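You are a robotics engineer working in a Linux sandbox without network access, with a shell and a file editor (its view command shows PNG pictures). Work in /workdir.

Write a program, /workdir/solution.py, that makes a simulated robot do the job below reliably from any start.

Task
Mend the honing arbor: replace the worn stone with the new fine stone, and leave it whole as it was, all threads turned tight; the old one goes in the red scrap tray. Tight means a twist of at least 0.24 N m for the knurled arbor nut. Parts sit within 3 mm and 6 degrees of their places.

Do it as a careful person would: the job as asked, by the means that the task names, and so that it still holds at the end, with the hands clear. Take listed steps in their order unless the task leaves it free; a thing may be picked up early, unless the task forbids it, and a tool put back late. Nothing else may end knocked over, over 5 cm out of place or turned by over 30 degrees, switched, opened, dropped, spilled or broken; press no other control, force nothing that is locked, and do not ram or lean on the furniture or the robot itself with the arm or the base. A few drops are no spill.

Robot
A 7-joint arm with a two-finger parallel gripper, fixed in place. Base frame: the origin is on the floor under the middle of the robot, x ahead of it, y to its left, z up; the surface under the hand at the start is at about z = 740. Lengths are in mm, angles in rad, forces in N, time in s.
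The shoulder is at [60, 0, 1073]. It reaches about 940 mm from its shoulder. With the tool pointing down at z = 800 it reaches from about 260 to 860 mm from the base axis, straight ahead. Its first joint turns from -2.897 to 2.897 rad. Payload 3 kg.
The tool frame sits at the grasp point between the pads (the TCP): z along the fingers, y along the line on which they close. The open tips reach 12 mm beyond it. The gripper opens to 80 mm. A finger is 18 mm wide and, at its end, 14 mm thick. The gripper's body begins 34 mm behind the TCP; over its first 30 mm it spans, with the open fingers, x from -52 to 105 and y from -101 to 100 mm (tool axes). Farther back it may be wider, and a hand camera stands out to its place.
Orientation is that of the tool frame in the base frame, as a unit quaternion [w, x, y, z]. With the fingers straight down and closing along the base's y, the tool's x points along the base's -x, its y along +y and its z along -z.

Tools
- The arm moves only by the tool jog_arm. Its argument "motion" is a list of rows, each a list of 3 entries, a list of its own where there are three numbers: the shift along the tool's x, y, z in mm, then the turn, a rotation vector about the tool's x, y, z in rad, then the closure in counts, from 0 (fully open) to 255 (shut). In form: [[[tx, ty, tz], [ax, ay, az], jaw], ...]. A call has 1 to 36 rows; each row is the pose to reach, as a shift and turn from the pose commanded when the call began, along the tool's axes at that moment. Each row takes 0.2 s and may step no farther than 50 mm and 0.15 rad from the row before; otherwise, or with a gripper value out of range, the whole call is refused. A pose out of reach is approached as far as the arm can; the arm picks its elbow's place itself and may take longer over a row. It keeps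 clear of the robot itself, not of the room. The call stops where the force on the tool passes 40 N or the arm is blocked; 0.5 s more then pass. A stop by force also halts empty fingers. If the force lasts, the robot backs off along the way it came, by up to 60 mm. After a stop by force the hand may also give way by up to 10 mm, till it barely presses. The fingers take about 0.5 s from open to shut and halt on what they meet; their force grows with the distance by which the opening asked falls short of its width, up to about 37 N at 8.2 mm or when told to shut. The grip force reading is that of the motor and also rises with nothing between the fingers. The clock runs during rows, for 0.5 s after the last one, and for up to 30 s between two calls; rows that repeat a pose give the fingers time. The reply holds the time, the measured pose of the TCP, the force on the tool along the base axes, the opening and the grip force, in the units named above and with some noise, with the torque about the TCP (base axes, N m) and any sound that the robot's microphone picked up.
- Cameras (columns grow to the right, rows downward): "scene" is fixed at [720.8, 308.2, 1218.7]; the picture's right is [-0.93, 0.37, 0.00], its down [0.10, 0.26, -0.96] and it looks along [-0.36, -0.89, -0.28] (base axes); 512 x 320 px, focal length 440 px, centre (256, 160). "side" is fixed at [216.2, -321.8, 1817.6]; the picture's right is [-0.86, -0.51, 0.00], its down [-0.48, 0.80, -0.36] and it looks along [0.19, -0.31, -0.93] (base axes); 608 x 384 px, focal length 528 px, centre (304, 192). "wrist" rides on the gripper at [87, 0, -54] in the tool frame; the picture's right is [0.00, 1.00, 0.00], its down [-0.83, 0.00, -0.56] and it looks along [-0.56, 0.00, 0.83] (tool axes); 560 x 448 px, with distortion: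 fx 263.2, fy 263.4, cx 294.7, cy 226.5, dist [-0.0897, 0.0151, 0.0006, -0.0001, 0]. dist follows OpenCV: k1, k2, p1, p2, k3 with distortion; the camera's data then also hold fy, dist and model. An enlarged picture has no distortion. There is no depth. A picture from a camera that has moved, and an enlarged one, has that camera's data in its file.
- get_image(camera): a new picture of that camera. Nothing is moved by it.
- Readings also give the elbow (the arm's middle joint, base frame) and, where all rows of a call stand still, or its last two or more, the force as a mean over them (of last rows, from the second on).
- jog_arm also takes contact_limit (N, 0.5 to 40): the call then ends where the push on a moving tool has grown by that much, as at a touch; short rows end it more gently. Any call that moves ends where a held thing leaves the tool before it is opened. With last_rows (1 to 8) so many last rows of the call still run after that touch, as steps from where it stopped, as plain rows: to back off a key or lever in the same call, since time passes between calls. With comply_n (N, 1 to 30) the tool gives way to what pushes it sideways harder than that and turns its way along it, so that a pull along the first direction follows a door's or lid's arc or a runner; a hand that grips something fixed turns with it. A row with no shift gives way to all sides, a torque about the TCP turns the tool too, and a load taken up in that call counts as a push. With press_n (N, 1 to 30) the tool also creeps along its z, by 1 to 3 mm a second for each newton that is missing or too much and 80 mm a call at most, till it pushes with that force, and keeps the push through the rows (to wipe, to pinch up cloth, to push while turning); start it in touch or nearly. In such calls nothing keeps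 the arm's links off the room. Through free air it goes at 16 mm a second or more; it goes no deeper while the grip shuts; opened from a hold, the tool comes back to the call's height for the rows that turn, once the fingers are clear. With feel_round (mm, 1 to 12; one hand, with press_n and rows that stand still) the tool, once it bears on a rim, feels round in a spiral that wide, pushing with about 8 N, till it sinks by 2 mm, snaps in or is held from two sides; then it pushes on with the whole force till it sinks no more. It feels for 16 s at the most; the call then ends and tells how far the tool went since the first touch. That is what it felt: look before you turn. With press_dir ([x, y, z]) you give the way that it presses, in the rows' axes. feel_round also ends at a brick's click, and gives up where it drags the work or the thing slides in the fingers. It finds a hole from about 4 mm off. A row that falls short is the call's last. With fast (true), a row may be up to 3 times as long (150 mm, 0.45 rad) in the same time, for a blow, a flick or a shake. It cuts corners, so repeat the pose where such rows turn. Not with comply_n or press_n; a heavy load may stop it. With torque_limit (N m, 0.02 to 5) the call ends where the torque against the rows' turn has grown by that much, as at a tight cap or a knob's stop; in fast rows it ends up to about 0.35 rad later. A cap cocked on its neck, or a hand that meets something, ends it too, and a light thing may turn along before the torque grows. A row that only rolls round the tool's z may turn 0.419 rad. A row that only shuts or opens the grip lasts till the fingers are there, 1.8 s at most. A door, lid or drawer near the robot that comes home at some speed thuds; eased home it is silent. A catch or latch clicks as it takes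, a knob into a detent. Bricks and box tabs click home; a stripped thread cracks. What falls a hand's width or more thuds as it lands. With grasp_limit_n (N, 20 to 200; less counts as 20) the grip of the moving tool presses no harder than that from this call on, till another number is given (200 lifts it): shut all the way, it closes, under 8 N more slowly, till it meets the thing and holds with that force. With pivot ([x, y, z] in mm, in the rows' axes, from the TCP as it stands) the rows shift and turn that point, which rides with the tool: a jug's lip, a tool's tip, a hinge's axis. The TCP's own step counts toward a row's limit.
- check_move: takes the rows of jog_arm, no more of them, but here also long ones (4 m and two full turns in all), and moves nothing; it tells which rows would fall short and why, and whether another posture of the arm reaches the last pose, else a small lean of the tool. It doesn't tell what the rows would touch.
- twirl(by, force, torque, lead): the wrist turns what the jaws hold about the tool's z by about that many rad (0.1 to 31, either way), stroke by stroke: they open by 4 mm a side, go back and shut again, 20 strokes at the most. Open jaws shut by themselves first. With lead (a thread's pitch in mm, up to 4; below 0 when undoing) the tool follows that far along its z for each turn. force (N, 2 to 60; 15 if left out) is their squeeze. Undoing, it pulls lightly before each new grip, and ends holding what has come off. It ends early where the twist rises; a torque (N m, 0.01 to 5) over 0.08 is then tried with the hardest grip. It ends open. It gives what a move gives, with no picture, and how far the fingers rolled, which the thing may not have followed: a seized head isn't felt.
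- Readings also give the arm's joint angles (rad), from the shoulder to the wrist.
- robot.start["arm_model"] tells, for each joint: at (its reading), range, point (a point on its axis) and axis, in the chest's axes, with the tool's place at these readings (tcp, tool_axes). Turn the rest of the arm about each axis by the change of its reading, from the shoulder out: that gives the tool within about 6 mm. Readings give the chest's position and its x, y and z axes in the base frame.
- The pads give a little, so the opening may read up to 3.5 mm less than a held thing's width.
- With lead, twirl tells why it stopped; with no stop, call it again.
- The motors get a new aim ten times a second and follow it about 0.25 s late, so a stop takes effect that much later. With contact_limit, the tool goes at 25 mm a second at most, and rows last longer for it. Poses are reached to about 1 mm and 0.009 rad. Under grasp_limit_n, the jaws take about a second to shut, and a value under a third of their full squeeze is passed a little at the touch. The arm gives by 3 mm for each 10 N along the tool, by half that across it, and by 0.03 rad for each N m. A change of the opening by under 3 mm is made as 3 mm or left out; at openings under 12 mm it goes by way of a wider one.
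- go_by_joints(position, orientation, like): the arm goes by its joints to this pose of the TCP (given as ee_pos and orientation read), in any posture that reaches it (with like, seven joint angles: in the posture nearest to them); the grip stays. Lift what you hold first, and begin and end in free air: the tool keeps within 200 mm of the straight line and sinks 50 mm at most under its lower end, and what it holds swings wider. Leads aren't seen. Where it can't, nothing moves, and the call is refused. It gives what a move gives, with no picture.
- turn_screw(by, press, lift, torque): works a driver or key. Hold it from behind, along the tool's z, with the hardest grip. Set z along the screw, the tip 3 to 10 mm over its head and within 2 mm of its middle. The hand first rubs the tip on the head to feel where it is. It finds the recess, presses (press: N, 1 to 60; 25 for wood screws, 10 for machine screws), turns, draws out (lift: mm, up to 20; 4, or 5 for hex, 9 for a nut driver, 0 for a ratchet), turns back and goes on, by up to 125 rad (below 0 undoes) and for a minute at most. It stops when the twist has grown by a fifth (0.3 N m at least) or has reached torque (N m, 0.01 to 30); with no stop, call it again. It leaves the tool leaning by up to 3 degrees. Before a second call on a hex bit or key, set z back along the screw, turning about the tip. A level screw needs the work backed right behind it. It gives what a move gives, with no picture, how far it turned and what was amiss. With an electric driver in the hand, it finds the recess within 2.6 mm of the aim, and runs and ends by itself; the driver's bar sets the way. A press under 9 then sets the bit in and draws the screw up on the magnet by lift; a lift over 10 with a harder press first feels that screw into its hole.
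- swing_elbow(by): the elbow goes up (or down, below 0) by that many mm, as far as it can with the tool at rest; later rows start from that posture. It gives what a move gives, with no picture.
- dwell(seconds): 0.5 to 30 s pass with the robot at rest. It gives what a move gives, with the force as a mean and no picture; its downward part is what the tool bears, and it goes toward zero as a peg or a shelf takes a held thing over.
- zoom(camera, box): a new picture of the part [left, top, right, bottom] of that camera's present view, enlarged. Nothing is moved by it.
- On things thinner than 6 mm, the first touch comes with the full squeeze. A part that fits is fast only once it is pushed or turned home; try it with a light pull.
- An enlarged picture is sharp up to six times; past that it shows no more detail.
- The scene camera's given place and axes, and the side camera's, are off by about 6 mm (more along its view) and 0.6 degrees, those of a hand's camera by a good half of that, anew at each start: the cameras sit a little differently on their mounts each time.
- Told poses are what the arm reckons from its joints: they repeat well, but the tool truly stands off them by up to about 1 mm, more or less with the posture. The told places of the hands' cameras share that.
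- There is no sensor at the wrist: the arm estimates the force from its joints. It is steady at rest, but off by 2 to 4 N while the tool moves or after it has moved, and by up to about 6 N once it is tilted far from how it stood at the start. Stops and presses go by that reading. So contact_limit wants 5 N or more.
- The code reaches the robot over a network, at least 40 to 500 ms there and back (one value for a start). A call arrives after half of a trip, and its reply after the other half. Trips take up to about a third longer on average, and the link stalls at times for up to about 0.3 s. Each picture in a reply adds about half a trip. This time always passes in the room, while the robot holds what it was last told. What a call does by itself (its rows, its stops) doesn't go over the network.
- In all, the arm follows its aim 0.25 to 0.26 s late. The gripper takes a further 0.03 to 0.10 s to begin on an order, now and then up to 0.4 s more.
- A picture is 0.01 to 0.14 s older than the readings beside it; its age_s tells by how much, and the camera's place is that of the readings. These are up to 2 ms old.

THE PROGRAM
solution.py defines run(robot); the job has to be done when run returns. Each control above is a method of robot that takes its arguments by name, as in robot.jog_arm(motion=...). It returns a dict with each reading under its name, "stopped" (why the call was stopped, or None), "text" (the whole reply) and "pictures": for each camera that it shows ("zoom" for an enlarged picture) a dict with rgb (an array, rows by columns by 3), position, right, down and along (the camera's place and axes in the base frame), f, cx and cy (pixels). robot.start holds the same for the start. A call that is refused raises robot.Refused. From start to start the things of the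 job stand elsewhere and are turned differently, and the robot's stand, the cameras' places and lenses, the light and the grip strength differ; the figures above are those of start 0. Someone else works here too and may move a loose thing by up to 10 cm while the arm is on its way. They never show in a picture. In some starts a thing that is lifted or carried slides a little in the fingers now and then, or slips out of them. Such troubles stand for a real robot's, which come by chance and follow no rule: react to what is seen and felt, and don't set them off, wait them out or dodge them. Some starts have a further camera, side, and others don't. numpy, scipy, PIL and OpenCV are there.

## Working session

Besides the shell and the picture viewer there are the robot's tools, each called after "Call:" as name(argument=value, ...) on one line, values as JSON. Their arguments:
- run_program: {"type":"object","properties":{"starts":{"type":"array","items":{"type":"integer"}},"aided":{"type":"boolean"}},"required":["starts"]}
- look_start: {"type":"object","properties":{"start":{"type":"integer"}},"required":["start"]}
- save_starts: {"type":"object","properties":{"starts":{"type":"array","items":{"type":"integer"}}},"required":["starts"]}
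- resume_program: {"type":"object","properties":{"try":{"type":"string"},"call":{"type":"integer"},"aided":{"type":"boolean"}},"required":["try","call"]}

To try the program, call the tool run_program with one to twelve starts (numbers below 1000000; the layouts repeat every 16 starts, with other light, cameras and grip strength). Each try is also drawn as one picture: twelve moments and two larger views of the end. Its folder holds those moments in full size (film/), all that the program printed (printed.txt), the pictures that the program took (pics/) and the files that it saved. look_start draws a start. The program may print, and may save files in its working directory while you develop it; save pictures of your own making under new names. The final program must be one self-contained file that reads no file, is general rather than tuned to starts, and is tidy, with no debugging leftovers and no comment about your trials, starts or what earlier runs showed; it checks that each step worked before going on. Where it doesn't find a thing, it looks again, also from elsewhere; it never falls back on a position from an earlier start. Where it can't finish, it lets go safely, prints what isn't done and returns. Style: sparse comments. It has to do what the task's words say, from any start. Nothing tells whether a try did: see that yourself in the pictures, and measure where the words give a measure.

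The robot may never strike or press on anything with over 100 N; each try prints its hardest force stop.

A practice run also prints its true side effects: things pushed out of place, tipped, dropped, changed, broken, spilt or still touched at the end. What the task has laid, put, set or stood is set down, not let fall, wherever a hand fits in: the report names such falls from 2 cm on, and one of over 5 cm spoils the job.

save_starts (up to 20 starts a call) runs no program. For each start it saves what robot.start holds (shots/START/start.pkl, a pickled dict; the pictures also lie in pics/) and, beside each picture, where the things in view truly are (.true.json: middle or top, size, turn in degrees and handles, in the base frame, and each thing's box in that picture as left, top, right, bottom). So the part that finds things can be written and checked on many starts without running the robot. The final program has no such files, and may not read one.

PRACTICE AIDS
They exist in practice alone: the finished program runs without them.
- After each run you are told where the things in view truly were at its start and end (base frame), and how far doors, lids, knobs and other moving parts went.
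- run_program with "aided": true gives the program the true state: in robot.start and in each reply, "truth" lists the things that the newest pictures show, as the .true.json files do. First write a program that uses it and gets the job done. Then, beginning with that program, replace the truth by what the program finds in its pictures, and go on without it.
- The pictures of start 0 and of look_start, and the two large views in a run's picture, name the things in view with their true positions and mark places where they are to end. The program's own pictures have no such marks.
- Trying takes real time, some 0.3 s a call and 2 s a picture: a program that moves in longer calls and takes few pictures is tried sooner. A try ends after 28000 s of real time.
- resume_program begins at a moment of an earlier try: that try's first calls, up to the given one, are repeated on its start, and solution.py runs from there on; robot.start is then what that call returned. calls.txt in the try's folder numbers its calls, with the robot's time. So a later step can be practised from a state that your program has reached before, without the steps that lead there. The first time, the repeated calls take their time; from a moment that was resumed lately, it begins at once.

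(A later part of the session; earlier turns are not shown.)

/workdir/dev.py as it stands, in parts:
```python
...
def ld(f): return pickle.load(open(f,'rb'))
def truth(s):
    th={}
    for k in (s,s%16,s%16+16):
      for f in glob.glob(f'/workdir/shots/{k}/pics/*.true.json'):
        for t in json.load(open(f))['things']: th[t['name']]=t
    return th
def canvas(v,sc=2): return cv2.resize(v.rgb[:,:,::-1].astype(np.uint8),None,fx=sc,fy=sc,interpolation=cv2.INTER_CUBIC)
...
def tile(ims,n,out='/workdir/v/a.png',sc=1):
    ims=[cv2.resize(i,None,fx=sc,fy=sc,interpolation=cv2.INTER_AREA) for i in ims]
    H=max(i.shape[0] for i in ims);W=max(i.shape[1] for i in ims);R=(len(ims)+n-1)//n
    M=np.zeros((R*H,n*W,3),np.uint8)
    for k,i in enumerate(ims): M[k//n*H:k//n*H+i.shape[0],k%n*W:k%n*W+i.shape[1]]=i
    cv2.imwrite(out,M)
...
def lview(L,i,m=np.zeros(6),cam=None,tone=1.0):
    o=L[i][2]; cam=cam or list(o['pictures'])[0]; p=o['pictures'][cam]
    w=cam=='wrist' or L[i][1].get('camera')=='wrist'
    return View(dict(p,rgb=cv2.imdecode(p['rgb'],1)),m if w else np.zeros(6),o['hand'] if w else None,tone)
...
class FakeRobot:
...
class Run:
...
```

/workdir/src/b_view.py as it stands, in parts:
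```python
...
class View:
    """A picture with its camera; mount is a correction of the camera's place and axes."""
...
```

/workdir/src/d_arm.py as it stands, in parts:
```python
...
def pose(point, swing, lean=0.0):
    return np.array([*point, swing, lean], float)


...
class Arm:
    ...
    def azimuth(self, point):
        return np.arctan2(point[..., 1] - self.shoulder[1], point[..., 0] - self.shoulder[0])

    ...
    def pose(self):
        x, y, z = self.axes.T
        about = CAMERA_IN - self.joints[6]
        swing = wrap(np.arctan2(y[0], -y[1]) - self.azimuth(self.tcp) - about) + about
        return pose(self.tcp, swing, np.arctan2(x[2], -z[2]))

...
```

```bash
cd /workdir && head -12 runs/029_start21/notes.txt | cut -c1-220; cat t14.py; python3 t14.py 29 21 15 28; python3 - <<'E'
from dev import *
r=Run(29,21)
for i in (22,23,25): print(r.L[i][1]); print(r.L[i][2]['text'][:700])
E
for s in 17 22; do grep -B22 -A22 "does not run" runs/029_start$s/notes.txt | cut -c1-130; echo; done
```

```text
[15|17] calibrated [-0.06  5.7  -8.59 -0.    0.    0.  ] [205.2  701.36 740.  ] [0.79 0.79 0.79 0.79]
[22|28] felt [np.float64(184.4016099390616), np.float64(184.4016099390616)]
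[23|30] Trying again, since the arm was stopped on its way.
[25|32] Trying again, since the hand was held back on its way up.
[27|34] Trying again, since the hand was held back on its way up.
[29|36] Trying again, since the hand was held back on its way up.
[31|38] Trying again, since the hand was held back on its way up.
[33|40] Trying again, since the hand was held back on its way up.
[35|42] Trying again, since the hand was held back on its way up.
[37|44] Stopped, since the hand was held back on its way up. Not done: look over the bench; find the fine stone; take off the nut; take off the sleeve; take off the flange; lay the worn stone in the scrap tray; put on th
[39|46] Trying again, since the hand was held back on its way up.
[41|48] Trying again, since the hand was held back on its way up.
from dev import *
r=Run(int(sys.argv[1]),int(sys.argv[2]))
a=int(sys.argv[3]); b=int(sys.argv[4])
for i,(n,kw,o) in list(enumerate(r.L))[a:b]:
    if 'ee_pos' in o: print(i,n[:4],o.get('time'),o['ee_pos'],o.get('grip_width'),o['contact_force'],{k:v for k,v in kw.items() if k not in('motion','seconds')},len(kw.get('motion',[])),(o.get('stopped') or '')[:50])
16 jog_ 22.0 [4.6, 494.4, 1105.4] 0.0 [-1.2, -1.3, 0.8] {} 2 
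17 jog_ 23.0 [4.6, 494.4, 1105.4] 0.0 [-1.3, -1.3, 0.7] {'contact_limit': 8} 36 
18 jog_ 24.3 [4.6, 494.4, 1105.4] 0.0 [-1.2, -1.3, 0.7] {'contact_limit': 6} 36 
19 jog_ 25.2 [4.6, 494.4, 1105.4] 0.0 [-1.1, -1.4, 0.7] {} 36 
20 jog_ 26.5 [4.6, 494.4, 1105.4] 0.0 [-1.1, -1.4, 0.6] {'contact_limit': 6} 36 
21 jog_ 27.4 [4.6, 494.4, 1105.4] 0.0 [-1.0, -1.4, 0.7] {} 36 
22 jog_ 28.3 [4.6, 494.5, 1105.4] 0.0 [-1.1, -1.4, 0.8] {} 36 
23 jog_ 29.5 [4.6, 494.4, 1105.4] 80.0 [-1.0, -1.4, 0.6] {} 36 
24 jog_ 30.6 [4.6, 494.4, 1105.4] 80.0 [-1.1, -1.4, 0.7] {} 2 
25 jog_ 31.5 [4.6, 494.4, 1105.4] 80.0 [-1.2, -1.3, 0.6] {} 4 
26 jog_ 32.6 [4.5, 494.5, 1105.4] 80.0 [-1.1, -1.3, 0.7] {} 2 
27 jog_ 33.5 [4.6, 494.4, 1105.4] 80.0 [-1.2, -1.2, 0.8] {} 4 
{'motion': [[[-6.375523311236101, 4.480038407145684, -0.8141490382118317], [-0.00045517842271759794, 0.00010689333610024562, -0.11333201501455151], 255], [[-12.751046622472202, 8.960076814291368, -1.628298076423436], [-0.0008990162081242507, 0.00021193995113867243, -0.22690097825585337], 255], [[-19.126569933708314, 13.44011522143711, -2.4424471146352675], [-0.0013313942343542722, 0.0003144344598029089, -0.3407030529580444], 255], [[-25.502093244944405, 17.920153628582735, -3.256596152846872], [-0.0017521927418586534, 0.0004136598617102515, -0.45473430689739675], 255], [[-31.877616556180524, 22.400192035728534, -4.070745191058704], [-0.0021612911321056325, 0.0005088844332296252, -0.5689907303244461], 255], [[-38.253139867416635, 26.88023044287422, -4.884894229270535], [-0.0025585677373997943, 0.0005993584274895002, -0.6834682525186477], 255], [[-44.62866317865274, 31.3602688500199, -5.69904326748214], [-0.0029438995578503825, 0.0006843105331650065, -0.7981627570153184], 255], [[-51.00418648988883, 35.840307257165584, -6.513192305693972],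 [-0.0033171619609513106, 0.0007629440366488543, -0.9130700955597534], 255], [[-57.37970980112494, 40.32034566431127, -7.327341343905803], [-0.0036782283385109137, 0.0008344326246425849, -1.028186100847183], 255], [[-63.75523311236103, 44.80038407145695, -8.141490382117407], [-0.004026969714760387, 0.0008979157547472189, -1.1435065981096981], 255], [[-70.13075642359715, 49.28042247860264, -8.95563942032924], [-0.004363254298340321, 0.0009524935098874343, -1.259027415612737], 255], [[-76.50627973483324, 53.76046088574832, -9.769788458540843], [-0.0046869469694669486, 0.0009972208378586675, -1.3747443941242223], 255], [[-82.88180304606938, 58.240499292894114, -10.583937496752675], [-0.004997908691853063, 0.0010311010592845738, -1.490653395419182], 255], [[-89.25732635730544, 62.72053770003969, -11.398086534964508], [-0.00529599583682348, 0.001053078504965716, -1.6067503098817513], 255], [[-95.63284966854157, 67.20057610718548, -12.21223557317611], [-0.00558105940441909, 0.0010620301158946195, -1.7230310632650148], 255], [[-102.00837297977766, 71.68061451433117, -13.026384611387943], [-0.005852944122993388, 0.0010567558046859207, -1.8394916226672406], 255], [[-108.38389629101378, 76.16065292147685, -13.840533649599774], [-0.006111487404695865, 0.001035967333968214, -1.9561280017807368], 255], [[-114.75941960224988, 80.64069132862254, -14.654682687811379], [-0.006356518129079149, 0.0009982754129705975, -2.0729362654670607], 255], [[-121.13494291348596, 85.12072973576822, -15.468831726023211], [-0.006587855220556902, 0.0009421746448933114, -2.1899125337094105], 255], [[-127.51046622472207, 89.6007681429139, -16.282980764234814], [-0.006805305977173812, 0.0008660258703947934, -2.307052984990012], 255], [[-133.88598953595817, 94.08080655005959, -17.097129802446645], [-0.007008664097585681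, 0.0007680353409148627, -2.4243538591370486], 255], [[-140.26151284719433, 98.56084495720539, -17.91127884065848], [-0.007197707339554013, 0.0006462300118248731, -2.541811459682208], 255], [[-146.63703615843036, 103.04088336435096, -18.725427878870082], [-0.007372194725637727, 0.0004984280589744521, -2.6594221557661752], 255], [[-153.0125594696665, 107.52092177149676, -19.539576917081913], [-0.007531863188741951, 0.00032220347854619255, -2.7771823836253478], 255], [[-159.38808278090258, 112.00096017864243, -20.353725955293747], [-0.007676423519854173, 0.0001148433090413691, -2.895088647688544], 255], [[-165.76360609213873, 116.48099858578811, -21.16787499350535], [-0.007805555439988233, -0.00012670441262101496, -3.013137521307292], 255], [[-172.1391294033748, 120.96103699293381, -21.98202403171718], [-0.007918901564276368, -0.0004058944216590729, -3.131325647137194], 255], [[-178.51465271461092, 125.44107540007948, -22.796173069928788], [0.007482913689415467, 0.0006783327770008142, 3.03351629692702], 255], [[-184.890176025847, 129.92111380722517, -23.61032210814062], [0.007007499012152621, 0.0009464348718058032, 2.915060249255347], 255], [[-191.2656993370831, 134.40115221437085, -24.42447114635245], [0.006544603231822471, 0.001212447933622474, 2.796474507599976], 255], [[-197.64122264831923, 138.88119062151654, -25.238620184564052], [0.006094293354335921, 0.0014759572941474147, 2.677762136261648], 255], [[-204.01674595955532, 143.36122902866222, -26.052769222775886], [0.005656635900758332, 0.0017365447990177016, 2.5589261289762195], 255], [[-210.39226927079145, 147.84126743580802, -26.866918260987717], [0.005231696993268602, 0.0019937881092211263, 2.4399694094619107], 255], [[-216.76779258202757, 152.3213058429537, -27.68106729919932], [0.004819542443719175, 0.0022472599760252317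, 2.3208948320942344], 255], [[-223.14331589326363, 156.8013442500994, -28.495216337411154], [0.004420237845144355, 0.00249652748487833, 2.201705182692473], 255], [[-229.51883920449976, 161.28138265724508, -29.309365375622757], [0.004033848666606983, 0.002741151263386399, 2.0824031794029643], 255]]}
time: 28.3
ee_pos: [4.6, 494.5, 1105.4]
orientation: [0.002, -0.094, 0.996, 0.0]
contact_force: [-1.1, -1.4, 0.8]
wrist_torque: [0.1, -0.14, 0.11]
grip_width: 0.0
grip_force: 29.0
joint angles: [-0.159, -1.459, 1.079, 2.061, 1.218, 1.937, 0.639]
elbow: [-233.9, 121.1, 1147.1]
out of reach, approached as far as the arm can: row 1 (row 1: the arm would meet the robot's body; short by 8.0 mm and 0.105 rad)
joints allow a turn about the tool's z of: [0.0, 0.0]
chest position: [0.1, -0.0, 1073.1]
chest axes: [[1.0, 0.0, 0.0], [0.0, 1.0, 0.0], [0.0, 0.0, 1.0]]
{'motion': [[[-6.38878836715905, 4.47608378149447, -4.273581861012719], [0.00038717138429570334, 0.014955843151125177, -0.11333584492851886], 0], [[-12.777576734318089, 8.952167562988883, -8.547163722025438], [0.0024739562732334656, 0.029813998172506725, -0.22690253182096698], 0], [[-19.166365101477133, 13.428251344483352, -12.820745583038159], [0.00626571424296991, 0.04447676572419424, -0.34068334056072513], 0], [[-25.555153468636178, 17.904335125977767, -17.094327444050876], [0.011767678965340653, 0.058844791179333646, -0.4546611732441735], 0], [[-31.943941835795222, 22.380418907472237, -21.3679093050636], [0.01898494296402235, 0.07281661827576504, -0.5688184518550399], 0], [[-38.332730202954274, 26.856502688966703, -25.641491166076317], [0.027922437331667983, 0.0862882172767297, -0.6831370058201606], 0], [[-44.72151857011331, 31.332586470461063, -29.915073027089036], [0.03858490573353303, 0.09915248134303518, -0.7975979467880241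], 0], [[-51.110306937272355, 35.80867025195553, -34.18865488810175], [0.05097687183637459, 0.1112986841225459, -0.9121815275936009], 0], [[-57.49909530443141, 40.28475403345, -38.462236749114474], [0.0651025990807971, 0.12261189069597575, -1.0268669818835277], 0], [[-63.88788367159045, 44.76083781494447, -42.7358186101272], [0.08096604145027049, 0.13297231295143538, -1.1416323402508686], 0], [[-70.27667203874948, 49.236921596438826, -47.00940047113991], [0.09857078356767432, 0.1422545991574641, -1.2564542179377616], 0], [[-76.66546040590853, 53.71300537793329, -51.282982332152635], [0.11791996805384321, 0.15032704591978785, -1.3713075681669316], 0], [[-83.05424877306758, 58.189089159427766, -55.55656419316535], [0.13901620759096064, 0.15705071878416663, -1.4861653939070898], 0], [[-89.44303714022665, 62.66517294092224, -59.83014605417807], [0.16186147851937163, 0.16227846541614155, -1.600998409294429], 0], [[-95.83182550738567, 67.1412567224166, -64.10372791519079], [0.1864569920237768, 0.16585380246104536, -1.7157746399338185], 0], [[-102.22061387454471, 71.61734050391107, -68.3773097762035], [0.2128030379871328, 0.16760965375611747, -1.8304589487720828], 0], [[-108.60940224170378, 76.09342428540553, -72.65089163721646], [0.2408987953463345, 0.16736691339671222, -1.945012471018414], 0], [[-114.99819060886281, 80.5695080669, -76.92447349822895], [0.2707421011912521, 0.16493280208394137, -2.059391937480192], 0], [[-121.38697897602182, 85.04559184839435, -81.19805535924189], [0.30232916879898575, 0.16009897899529987, -2.1735488604162905], 0], [[-127.77576734318089, 89.52167562988883, -85.47163722025462], [0.33565424214205425, 0.15263936386765484, -2.2874285492233013], 0], [[-134.16455571033993, 93.9977594113833, -89.74521908126734], [0.37070917095515227, 0.14230761474861145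, -2.4009689144780095], 0], [[-140.553344077499, 98.47384319287777, -94.01880094228005], [0.40748288592173487, 0.12883419557145245, -2.5140990074064837], 0], [[-146.942132444658, 102.94992697437213, -98.29238280329277], [0.4459607475820677, 0.11192295387046615, -2.626737226845169], 0], [[-153.33092081181707, 107.42601075586659, -102.5659646643055], [0.4861237346636079, 0.09124711201261314, -2.738789105984064], 0], [[-159.7197091789761, 111.90209453736107, -106.83954652531821], [0.5279474269934658, 0.06644455461276375, -2.8501445649605306], 0], [[-166.10849754613517, 116.37817831885553, -111.11312838633093], [0.5714007239969283, 0.03711226956460184, -2.960674480385665], 0], [[-172.4972859132942, 120.85426210034989, -115.38671024734364], [0.6164442206492917, 0.0027997695405639227, -3.0702263759068047], 0], [[-178.88607428045327, 125.33034588184437, -119.66029210835637], [-0.6198839593592299, 0.03459115719387479, 2.971781748146055], 0], [[-185.2748626476123, 129.80642966333883, -123.93387396936909], [-0.6175677552721456, 0.0719567052905161, 2.8535113250759356], 0], [[-191.66365101477135, 134.2825134448333, -128.2074558303818], [-0.6134641400826097, 0.10922311939854011, 2.7352134643346737], 0], [[-198.0524393819304, 138.75859722632777, -132.48103769139453], [-0.6075686233418439, 0.14633409478288203, 2.616899207800749], 0], [[-204.44122774908942, 143.23468100782213, -136.75461955240723], [-0.5998766640372346, 0.18323262135602755, 2.4985798088722917], 0], [[-210.83001611624846, 147.71076478931658, -141.02820141341996], [-0.5903836836016259, 0.21986086883588557, 2.3802667650448446], 0], [[-217.21880448340755, 152.18684857081107, -145.3017832744327], [-0.5790850810185526, 0.2561600680482158, 2.261971852795227], 0], [[-223.60759285056653, 156.66293235230543, -149.5753651354454],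 [-0.5659762502529306, 0.2920703877758578, 2.1437071650642836], 0], [[-229.9963812177256, 161.13901613379988, -153.84894699645812], [-0.5510526002683638, 0.3275308065232911, 2.0254851516640615], 0]]}
time: 29.5
ee_pos: [4.6, 494.4, 1105.4]
orientation: [0.002, -0.094, 0.996, 0.0]
contact_force: [-1.0, -1.4, 0.6]
wrist_torque: [0.1, -0.13, 0.11]
grip_width: 80.0
grip_force: 0.0
joint angles: [-0.159, -1.459, 1.079, 2.061, 1.218, 1.937, 0.639]
elbow: [-233.9, 121.1, 1147.1]
out of reach, approached as far as the arm can: row 1 (row 1: the arm would meet the robot's body; short by 9.0 mm and 0.122 rad)
joints allow a turn about the tool's z of: [0.0, 0.0]
chest position: [0.1, -0.0, 1073.1]
chest axes: [[1.0, 0.0, 0.0], [0.0, 1.0, 0.0], [0.0, 0.0, 1.0]]
{'motion': [[[-0.030849592748607192, -0.0029115077493665426, -7.74993805302661], [-9.391886294082937e-05, -2.5711918216304565e-19, 3.73855720184513e-07], 0], [[-0.061699185497214384, -0.005823015498733085, -15.49987610605322], [-0.00018783772588165887, 5.183115105830265e-19, 7.477114403977299e-07], 0], [[-0.09254877824582158, -0.008734523248099629, -23.24981415907983], [-0.00028175658882248825, 1.2485567728652743e-19, 1.1215671605686808e-06], 0], [[-0.12339837099442877, -0.01164603099746617, -30.99975221210644], [-0.0003756754517633177, 9.278379166740888e-20, 1.4954228807548509e-06], 0]]}
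time: 31.5
ee_pos: [4.6, 494.4, 1105.4]
orientation: [0.002, -0.094, 0.996, 0.0]
contact_force: [-1.2, -1.3, 0.6]
wrist_torque: [0.09, -0.15, 0.11]
grip_width: 80.0
grip_force: 0.0
joint angles: [-0.159, -1.459, 1.079, 2.061, 1.218, 1.937, 0.639]
elbow: [-233.9, 121.1, 1147.1]
out of reach, approached as far as the arm can: row 1 (row 1: the arm would meet the robot's body; short by 8.0 mm and 0.0 rad)
joints allow a turn about the tool's z of: [0.0, 0.0]
chest position: [0.1, -0.0, 1073.1]
chest axes: [[1.0, 0.0, 0.0], [0.0, 1.0, 0.0], [0.0, 0.0, 1.0]]
[310|470] grasp nut [-225.02    0.      0.  ] [-24. -23. -22.] 3 529
[314|476] loose? nut [535.13 272.18 745.95]  0.72 True
[317|482] gripped nut 35.5 [ 0.47 -0.18  0.05]
[320|484] hold nut [ 1.7  -0.14  4.23] moved [ 1.17 -0.14 -0.92] -0.9 0.76
[320|484] carry (array([635.99, 423.05, 889.45]), array([-195.  ,   -1.22]), array([-20., -19., -18.]), 1)
[323|488] hold nut [ 1.57 -0.1   4.34] moved [-0.13 -0.1   0.11] 0.2 0.78
[328|495] entered nut [-0.36  0.02 -3.62] [-0.4 -0.2  1.6]
[334|503] on shaft? nut [ 0.04  0.26 10.39] 0.78
[338|508] on shaft? nut [ 0.28  0.16 10.27] 0.72
[341|513] STOP stopped in row 3: the torque grew by the amount asked; the commanded pose is now the measured one
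[341|513] stroke 10.27 stopped in row 3: the torque grew by the amount asked; the commanded pose is now the measured one
[346|517] on shaft? nut [0.16 0.37 9.83] 0.68
[349|523] stroke 9.83 None
[353|528] on shaft? nut [0.46 0.46 8.48] 0.73
[356|534] stroke 8.48 None
[360|540] on shaft? nut [0.61 0.67 7.13] 0.73
[363|545] STOP stopped in row 6: the torque grew by the amount asked; the commanded pose is now the measured one
[363|545] stroke 7.13 stopped in row 6: the torque grew by the amount asked; the commanded pose is now the measured one
[368|550] on shaft? nut [0.44 0.49 6.34] 0.7
[371|553] STOP stopped in row 3: the torque grew by the amount asked; the commanded pose is now the measured one
[371|553] stroke 6.34 stopped in row 3: the torque grew by the amount asked; the commanded pose is now the measured one
[376|558] on shaft? nut [0.63 0.54 6.31] 0.7
[378|560] Trying again, since the nut does not run down its thread.
[380|562] deliver nut [0.]
[380|562] grasp nut [15.  0.  0.] [-19. -18. -17.] 1 22
[383|565] on shaft? nut [0.19 0.48 6.57] 0.71
[386|569] gripped nut 35.5 [ 0.12 -0.42 -0.  ]
[390|575] on shaft? nut [0.09 0.82 6.49] 0.79
[397|586] on shaft? nut [-0.14  0.5   7.97] 0.79
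[402|595] pull [ 0.  -0.1  0. ] [-2.8 -1.7 -0.5]
[407|601] on shaft? nut [-0.07  0.62  9.5 ] 0.78
[411|608] pull [-0.6  0.3  4.4] [-1.4 -0.7 -0.7]
[414|611] hold nut [ 0.62 -0.08  5.31] moved [ 0.42 -0.08 -0.24] -0.0 0.77
[414|611] carry (array([635.99, 423.05, 889.45]), array([15.  ,  0.15]), array([-20., -19., -18.]), 1)
[417|613] hold nut [ 0.68 -0.08  5.27] moved [ 0.06 -0.08 -0.04] -0.0 0.8
[422|619] entered nut [ 0.05  0.29 -0.52] [-1.1  0.  -0.9]
[423|635] STOP stopped in row 4: it sank and bears again, or is held from two sides; the commanded pose is now the measured one
[424|636] felt round [ 0.55  0.69 -3.62] [-1.4 -1.2 -0.6]
[430|643] on shaft? nut [ 0.59  0.14 10.46] 0.74
[434|647] on shaft? nut [ 0.34  0.51 10.36] 0.67
[437|654] stroke 10.36 None
[441|659] on shaft? nut [0.53 0.53 8.67] 0.72
[444|665] stroke 8.67 None
[448|670] on shaft? nut [0.56 0.49 7.25] 0.73
[451|676] stroke 7.25 None

[305|482] hold nut [0.7  0.05 4.03] moved [-0.07  0.05  0.07] -0.3 0.87
[310|489] entered nut [ 0.41  0.1  -3.09] [ 3.1 -0.4  2.8]
[316|496] on shaft? nut [ 0.12 -0.01 10.47] 0.81
[320|500] on shaft? nut [ 0.17  0.27 10.14] 0.73
[323|508] stroke 10.14 None
[327|513] on shaft? nut [0.23 0.11 8.82] 0.81
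[330|520] stroke 8.82 None
[334|525] on shaft? nut [0.09 0.2  7.18] 0.81
[337|531] stroke 7.18 None
[341|536] on shaft? nut [0.32 0.15 5.78] 0.81
[344|542] stroke 5.78 None
[348|548] on shaft? nut [0.19 0.18 4.97] 0.82
[351|554] stroke 4.97 None
[355|560] on shaft? nut [0.31 0.21 3.26] 0.84
[358|567] stroke 3.26 None
[362|572] on shaft? nut [0.08 0.42 2.01] 0.81
[365|576] STOP stopped in row 2: the torque grew by the amount asked; the commanded pose is now the measured one
[365|576] stroke 2.01 stopped in row 2: the torque grew by the amount asked; the commanded pose is now the measured one
[370|580] on shaft? nut [0.05 0.49 2.03] 0.78
[373|585] STOP stopped in row 6: the torque grew by the amount asked; the commanded pose is now the measured one
[373|585] stroke 2.03 stopped in row 6: the torque grew by the amount asked; the commanded pose is now the measured one
[378|590] on shaft? nut [0.33 0.12 1.48] 0.78
[380|592] Trying again, since the nut does not run down its thread.
[382|595] deliver nut [0.]
[382|595] grasp nut [0. 0. 0.] [-20. -19. -18.] 1 20
[384|596] on shaft? nut [0.2  0.15 1.68] 0.68
[387|602] gripped nut 35.0 [-0.05  0.06 -0.62]
[391|607] on shaft? nut [-0.1   0.23  1.61] 0.87
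[398|619] on shaft? nut [-0.27  0.36  2.79] 0.84
[405|631] on shaft? nut [-0.26  0.36  4.33] 0.84
[412|643] on shaft? nut [-0.21  0.28  5.5 ] 0.84
[419|654] on shaft? nut [-0.17  0.21  7.23] 0.84
[424|663] pull [0. 0. 0.] [ 0.  -0.5  0.2]
[429|670] on shaft? nut [-0.08  0.25  8.41] 0.83
[434|678] pull [0. 0. 0.] [0.9 0.3 0.2]
[439|685] on shaft? nut [-0.12  0.14  9.73] 0.83
[443|692] pull [-0.8  0.7  5.3] [ 0.9  0.2 -1.8]
[446|695] hold nut [0.18 0.08 4.38] moved [ 0.54  0.08 -0.24] -0.1 0.85
[446|695] carry (array([495.35, 565.48, 891.95]), array([ 0.  , -0.07]), array([-20., -19., -18.]), 1)
[449|698] hold nut [0.17 0.04 4.39] moved [-0.02  0.04  0.01] -0.1 0.85
[454|705] entered nut [ 0.25  0.54 -3.34] [0.9 1.9 0.8]
[460|712] on shaft? nut [ 0.12  0.02 10.41] 0.8
[464|716] on shaft? nut [ 0.25  0.07 10.01] 0.74
[467|724] stroke 10.01 None
[471|729] on shaft? nut [0.21 0.28 8.67] 0.81
```

View /workdir/runs/029_start21/film.png

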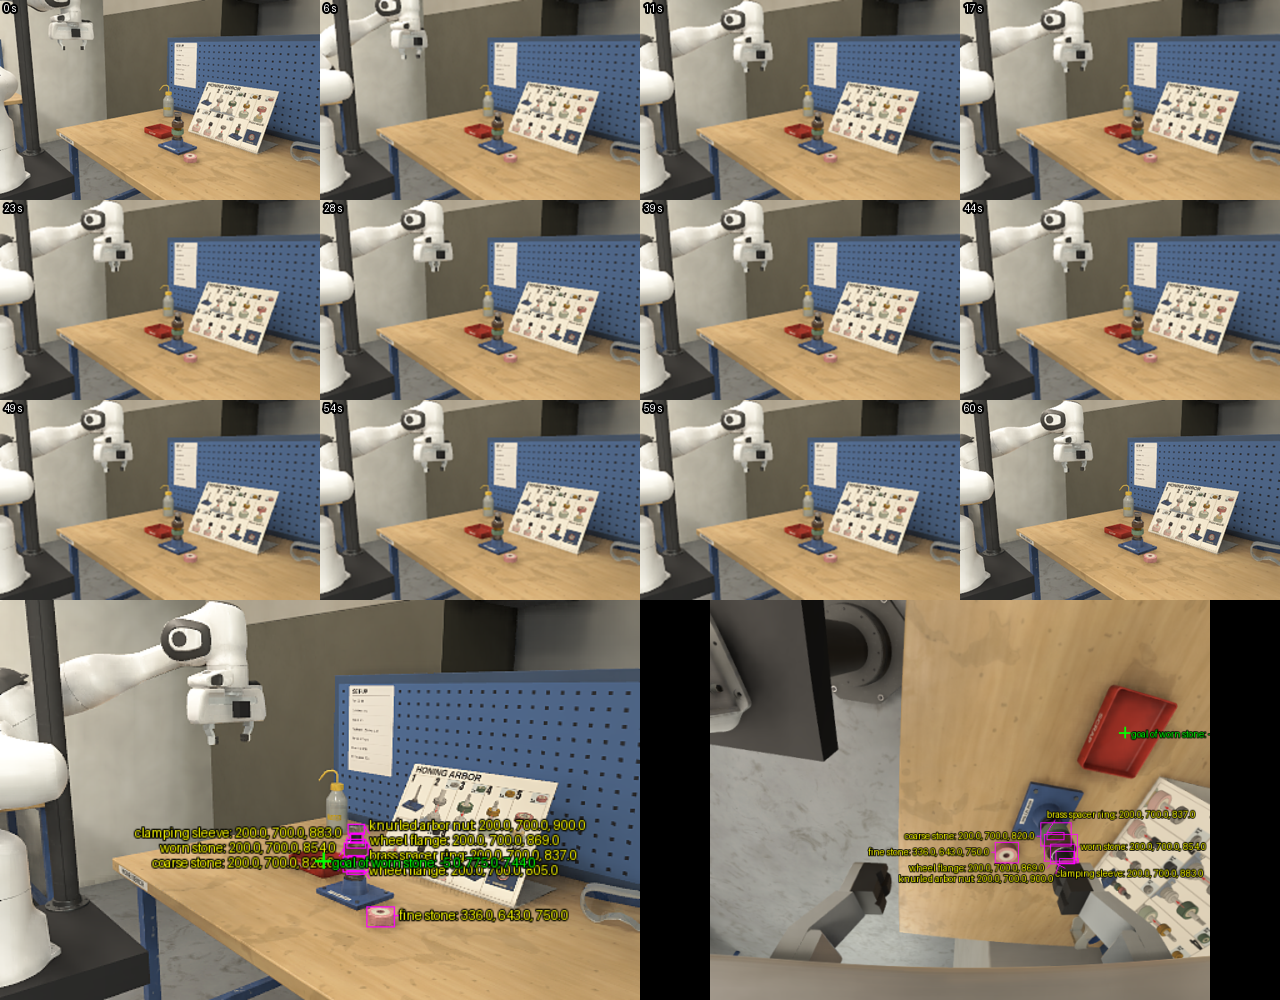

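```bash
cd /workdir && cat > t27.py <<'E'
from dev import *
import re
for d in sorted(glob.glob('runs/0*_start*')):
    run,s=int(d[5:8]),int(d.split('start')[1])
    if run<int(sys.argv[1]) or not glob.glob(d+'/log.pkl'): continue
    L=ld(d+'/log.pkl'); Q=np.array([o['joint angles'] for _,_,o in L if 'joint angles' in o]); E=np.array([o['elbow'] for _,_,o in L if 'elbow' in o])
    i=[k for k,(n,_,_) in enumerate(L) if n=='get_image'][0]
    why=set(m for _,_,o in L for m in re.findall(r'\(row \d+: ([^;]*);',o.get('text','')))
    print(run,s,'q0',Q[0][:3],'look',np.array(L[i-1][2]['joint angles'])[:5],'j3',Q[:,2].min().round(1),Q[:,2].max().round(1),'j5',Q[:,4].min().round(1),Q[:,4].max().round(1),'ez',E[:,2].min().round(),why or '')
E
python3 t27.py 13; python3 - <<'E'
from dev import *
r=Run(29,21)
for i in range(0,5): o=r.L[i][2]; print(i,r.L[i][0],o.get('ee_pos'),o.get('joint angles'),[l[:150] for l in o['text'].splitlines() if 'reach' in l])
E
```

```text
0 start [-168.4, 379.8, 1197.2] [0.983, -0.649, 0.855, 2.11, 0.476, 1.501, 1.689] []
1 jog_arm [-67.1, 419.3, 1161.1] [0.017, -1.517, 0.89, 2.11, 1.131, 2.112, 0.511] ["out of reach, approached as far as the arm can: row 4 (row 4: the arm would meet the robot's body; short by 10.0 mm and 0.035 rad)"]
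2 dwell [-67.3, 419.1, 1161.3] [0.021, -1.518, 0.89, 2.112, 1.131, 2.108, 0.51] []
3 get_image None None []
4 jog_arm [4.9, 494.6, 1105.2] [-0.161, -1.457, 1.08, 2.059, 1.218, 1.939, 0.639] ["out of reach, approached as far as the arm can: row 4 (row 4: the arm would meet the robot's body; short by 17.0 mm and 0.035 rad)"]Traceback (most recent call last):
  File "/workdir/t27.py", line 7, in <module>
    i=[k for k,(n,_,_) in enumerate(L) if n=='get_image'][0]
      ~~~~~~~~~~~~~~~~~~~~~~~~~~~~~~~~~~~~~~~~~~~~~~~~~~~^^^
IndexError: list index out of range
```

```bash
cd /workdir && sed -i "s/    i=\[k for/    if len(L)<200: continue\n    i=[k for/" t27.py && python3 t27.py 13; python3 - <<'E'
from dev import *
for s in range(0,40):
    st=ld(f'shots/{s}/start.pkl'); a=Arm(FakeRobot(st)); f=np.array(truth(s)['worn stone']['centre'])
    if s<16 or abs(a.joints[2])>.3: print(s,a.joints,a.pose.round(1),'az',a.azimuth(a.tcp).round(2),a.azimuth(f).round(2),'side' in st['pictures'])
E
```

```text
14 9 q0 [ 0.25 -0.65  0.03] look [ 0.45 -0.07  0.17  2.13  0.02] j3 -1.0 0.9 j5 -1.0 0.8 ez 1040.0 
18 0 q0 [-0.21 -0.49 -0.05] look [-0.65 -0.13 -0.47  2.18 -0.07] j3 -1.1 0.3 j5 -0.7 0.9 ez 1090.0 
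18 13 q0 [ 0.01 -0.67  0.06] look [-0.09 -0.26 -0.06  2.33 -0.01] j3 -0.6 0.9 j5 -0.7 0.9 ez 1077.0 
18 14 q0 [ 0.3  -0.48  0.04] look [ 0.47 -0.07  0.15  2.12  0.01] j3 -0.9 0.9 j5 -0.9 0.6 ez 1157.0 
18 2 q0 [ 1.34 -0.33 -0.26] look [ 1.34 -0.08 -0.42  2.13 -0.04] j3 -1.3 0.6 j5 -0.5 1.1 ez 1091.0 
25 10 q0 [-0.42 -0.66 -0.46] look [-0.57 -0.13 -0.55  2.18 -0.08] j3 -0.8 0.6 j5 -0.7 0.6 ez 1046.0 
25 12 q0 [-0.36 -0.46 -0.09] look [-0.27 -0.27  0.11  2.34  0.03] j3 -1.5 1.1 j5 -0.9 1.7 ez 1072.0 
25 14 q0 [ 0.3  -0.48  0.04] look [ 0.47 -0.07  0.16  2.12  0.01] j3 -1.1 0.9 j5 -0.9 0.9 ez 1096.0 
25 15 q0 [-0.26 -0.32 -0.05] look [-0.2  -0.13  0.06  2.2   0.01] j3 -0.3 1.1 j5 -1.4 0.2 ez 1092.0 
25 2 q0 [ 1.34 -0.33 -0.26] look [ 1.34 -0.08 -0.42  2.13 -0.04] j3 -0.6 1.1 j5 -1.6 0.5 ez 1048.0 
25 7 q0 [ 0.27 -0.28  0.02] look [ 0.08 -0.11 -0.22  2.17 -0.03] j3 -0.4 0.9 j5 -0.8 0.3 ez 1104.0 
27 14 q0 [ 0.3  -0.48  0.04] look [ 0.47 -0.07  0.15  2.12  0.01] j3 -0.1 1.1 j5 -1.6 0.1 ez 1050.0 
27 2 q0 [ 1.34 -0.33 -0.26] look [ 1.34 -0.08 -0.42  2.13 -0.04] j3 -0.8 1.0 j5 -1.6 0.7 ez 1049.0 
29 17 q0 [ 0.26 -0.71 -0.04] look [ 0.5  -0.08  0.13  2.14  0.02] j3 -0.1 0.9 j5 -1.0 0.6 ez 1028.0 
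29 19 q0 [ 1.31 -0.21  0.1 ] look [ 0.98 -0.04 -0.34  2.09 -0.01] j3 -1.3 0.7 j5 -0.6 1.1 ez 1053.0 
29 20 q0 [ 0.14 -0.74  0.05] look [ 0.39  0.06  0.32  1.98 -0.02] j3 -0.4 1.0 j5 -1.0 0.8 ez 1079.0 
29 22 q0 [ 1.27 -0.47  0.52] look [ 0.92 -0.07 -0.01  2.13 -0.  ] j3 -1.3 1.1 j5 -0.9 1.1 ez 1074.0 
29 27 q0 [-1.78 -0.11 -0.08] look [-1.53 -0.13  0.38  2.19  0.05] j3 -1.4 1.2 j5 -1.1 1.3 ez 1089.0 
0 [-0.21 -0.49 -0.05  2.25 -0.02  1.37 -0.25] [ 451.8 -107.9 1189.4   -2.9    0. ] az -0.27 -1.14 True
1 [ 1.11 -0.26 -0.09  2.28 -0.02  1.12  1.04] [ 305.6  398.3 1100.3   -4.2    0. ] az 1.02 0.63 True
2 [ 1.34 -0.33 -0.26  2.28 -0.09  1.18  1.13] [ 281.8  395.  1121.5   -4.2    0. ] az 1.06 0.92 True
3 [ 1.07 -0.15  0.01  1.97  0.    1.32  1.08] [ 300.7  455.8 1176.9   -4.2    0. ] az 1.08 0.63 True
4 [ 1.23 -0.08  0.01  1.87  0.    1.35  1.24] [ 233.9  508.5 1182.9   -4.4   -0. ] az 1.24 0.71 True
5 [ 1.24 -0.1   0.31  2.06  0.03  1.18  1.53] [  66.3  527.6 1116.2   -4.7    0. ] az 1.56 1.37 True
6 [ 0.41 -0.28  0.02  2.25  0.01  1.18  0.43] [ 481.7  196.8 1121.    -3.6    0. ] az 0.44 0.92 True
7 [ 0.27 -0.28  0.02  2.17  0.01  1.25  0.28] [ 510.2  133.5 1151.5   -3.4   -0. ] az 0.29 -0.14 True
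8 [ 0.89 -0.33  0.01  2.34  0.    1.13  0.9 ] [ 339.2  349.7 1100.5   -4.     0. ] az 0.9 1.37 True
9 [ 0.25 -0.65  0.03  2.54  0.02  1.25  0.27] [ 397.5   99.9 1124.8   -3.4    0. ] az 0.29 0.63 True
10 [-0.42 -0.66 -0.46  2.36 -0.28  1.4  -0.74] [ 258.9 -318.9 1175.4   -2.1   -0. ] az -1.01 -1.14 True
11 [-0.52 -0.6  -0.28  2.51 -0.17  1.22 -0.7 ] [ 305.2 -280.8 1115.2   -2.3    0. ] az -0.85 -1.14 True
12 [-0.36 -0.46 -0.09  2.5  -0.04  1.11 -0.43] [ 418.9 -178.8 1087.9   -2.7    0. ] az -0.46 -0.15 True
13 [ 0.01 -0.67  0.06  2.44  0.04  1.37  0.05] [ 406.8   30.4 1170.1   -3.2    0. ] az 0.09 -0.15 True
14 [ 0.3  -0.48  0.04  2.51  0.02  1.11  0.33] [ 433.1  132.6 1089.1   -3.5   -0. ] az 0.34 0.63 True
15 [-0.26 -0.32 -0.05  2.26 -0.02  1.21 -0.31] [ 490.5 -144.2 1131.8   -2.8    0. ] az -0.32 -0.14 True
21 [ 0.98 -0.65  0.85  2.11  0.48  1.5   1.69] [-168.4  379.8 1197.2   -5.3    0. ] az 2.11 1.37 True
22 [ 1.27 -0.47  0.52  2.42  0.24  1.15  1.64] [ -53.2  406.1 1096.2   -5.     0. ] az 1.84 0.92 True
30 [ 1.17 -0.59  0.34  2.3   0.19  1.41  1.41] [  50.   384.8 1189.8   -4.7   -0. ] az 1.6 0.63 True
```

```bash
cd /workdir && python3 - <<'E'
from dev import *
r=Run(29,21)
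ims=[canvas(lview(r.L,0,cam=c),1) for c in r.L[0][2]['pictures']]
print([(c,p['position']) for c,p in r.L[0][2]['pictures'].items()])
for s in (0,10,7):
    st=ld(f'shots/{s}/start.pkl'); ims.append(canvas(View(st['pictures']['scene']),1)); print(s,[(c,p['position']) for c,p in st['pictures'].items()])
tile(ims,3)
E
```

```text
[('scene', array([1070.5, -137.3, 1203.2])), ('wrist', array([-253.3,  380.4, 1247.6])), ('side', array([ 173.9,  304.4, 1804.7]))]
0 [('scene', array([ 720.8,  308.2, 1218.7])), ('wrist', array([ 366.1, -108.1, 1242.8])), ('side', array([ 216.2, -321.8, 1817.6]))]
10 [('scene', array([-423.3, -822.5, 1249.1])), ('wrist', array([ 172.8, -317.9, 1228.8])), ('side', array([  39.4, -567. , 1745.9]))]
7 [('scene', array([ 681.4,  698. , 1289. ])), ('wrist', array([ 424.4,  133.7, 1205.1])), ('side', array([ 548.4,  192.8, 1723.9]))]
```

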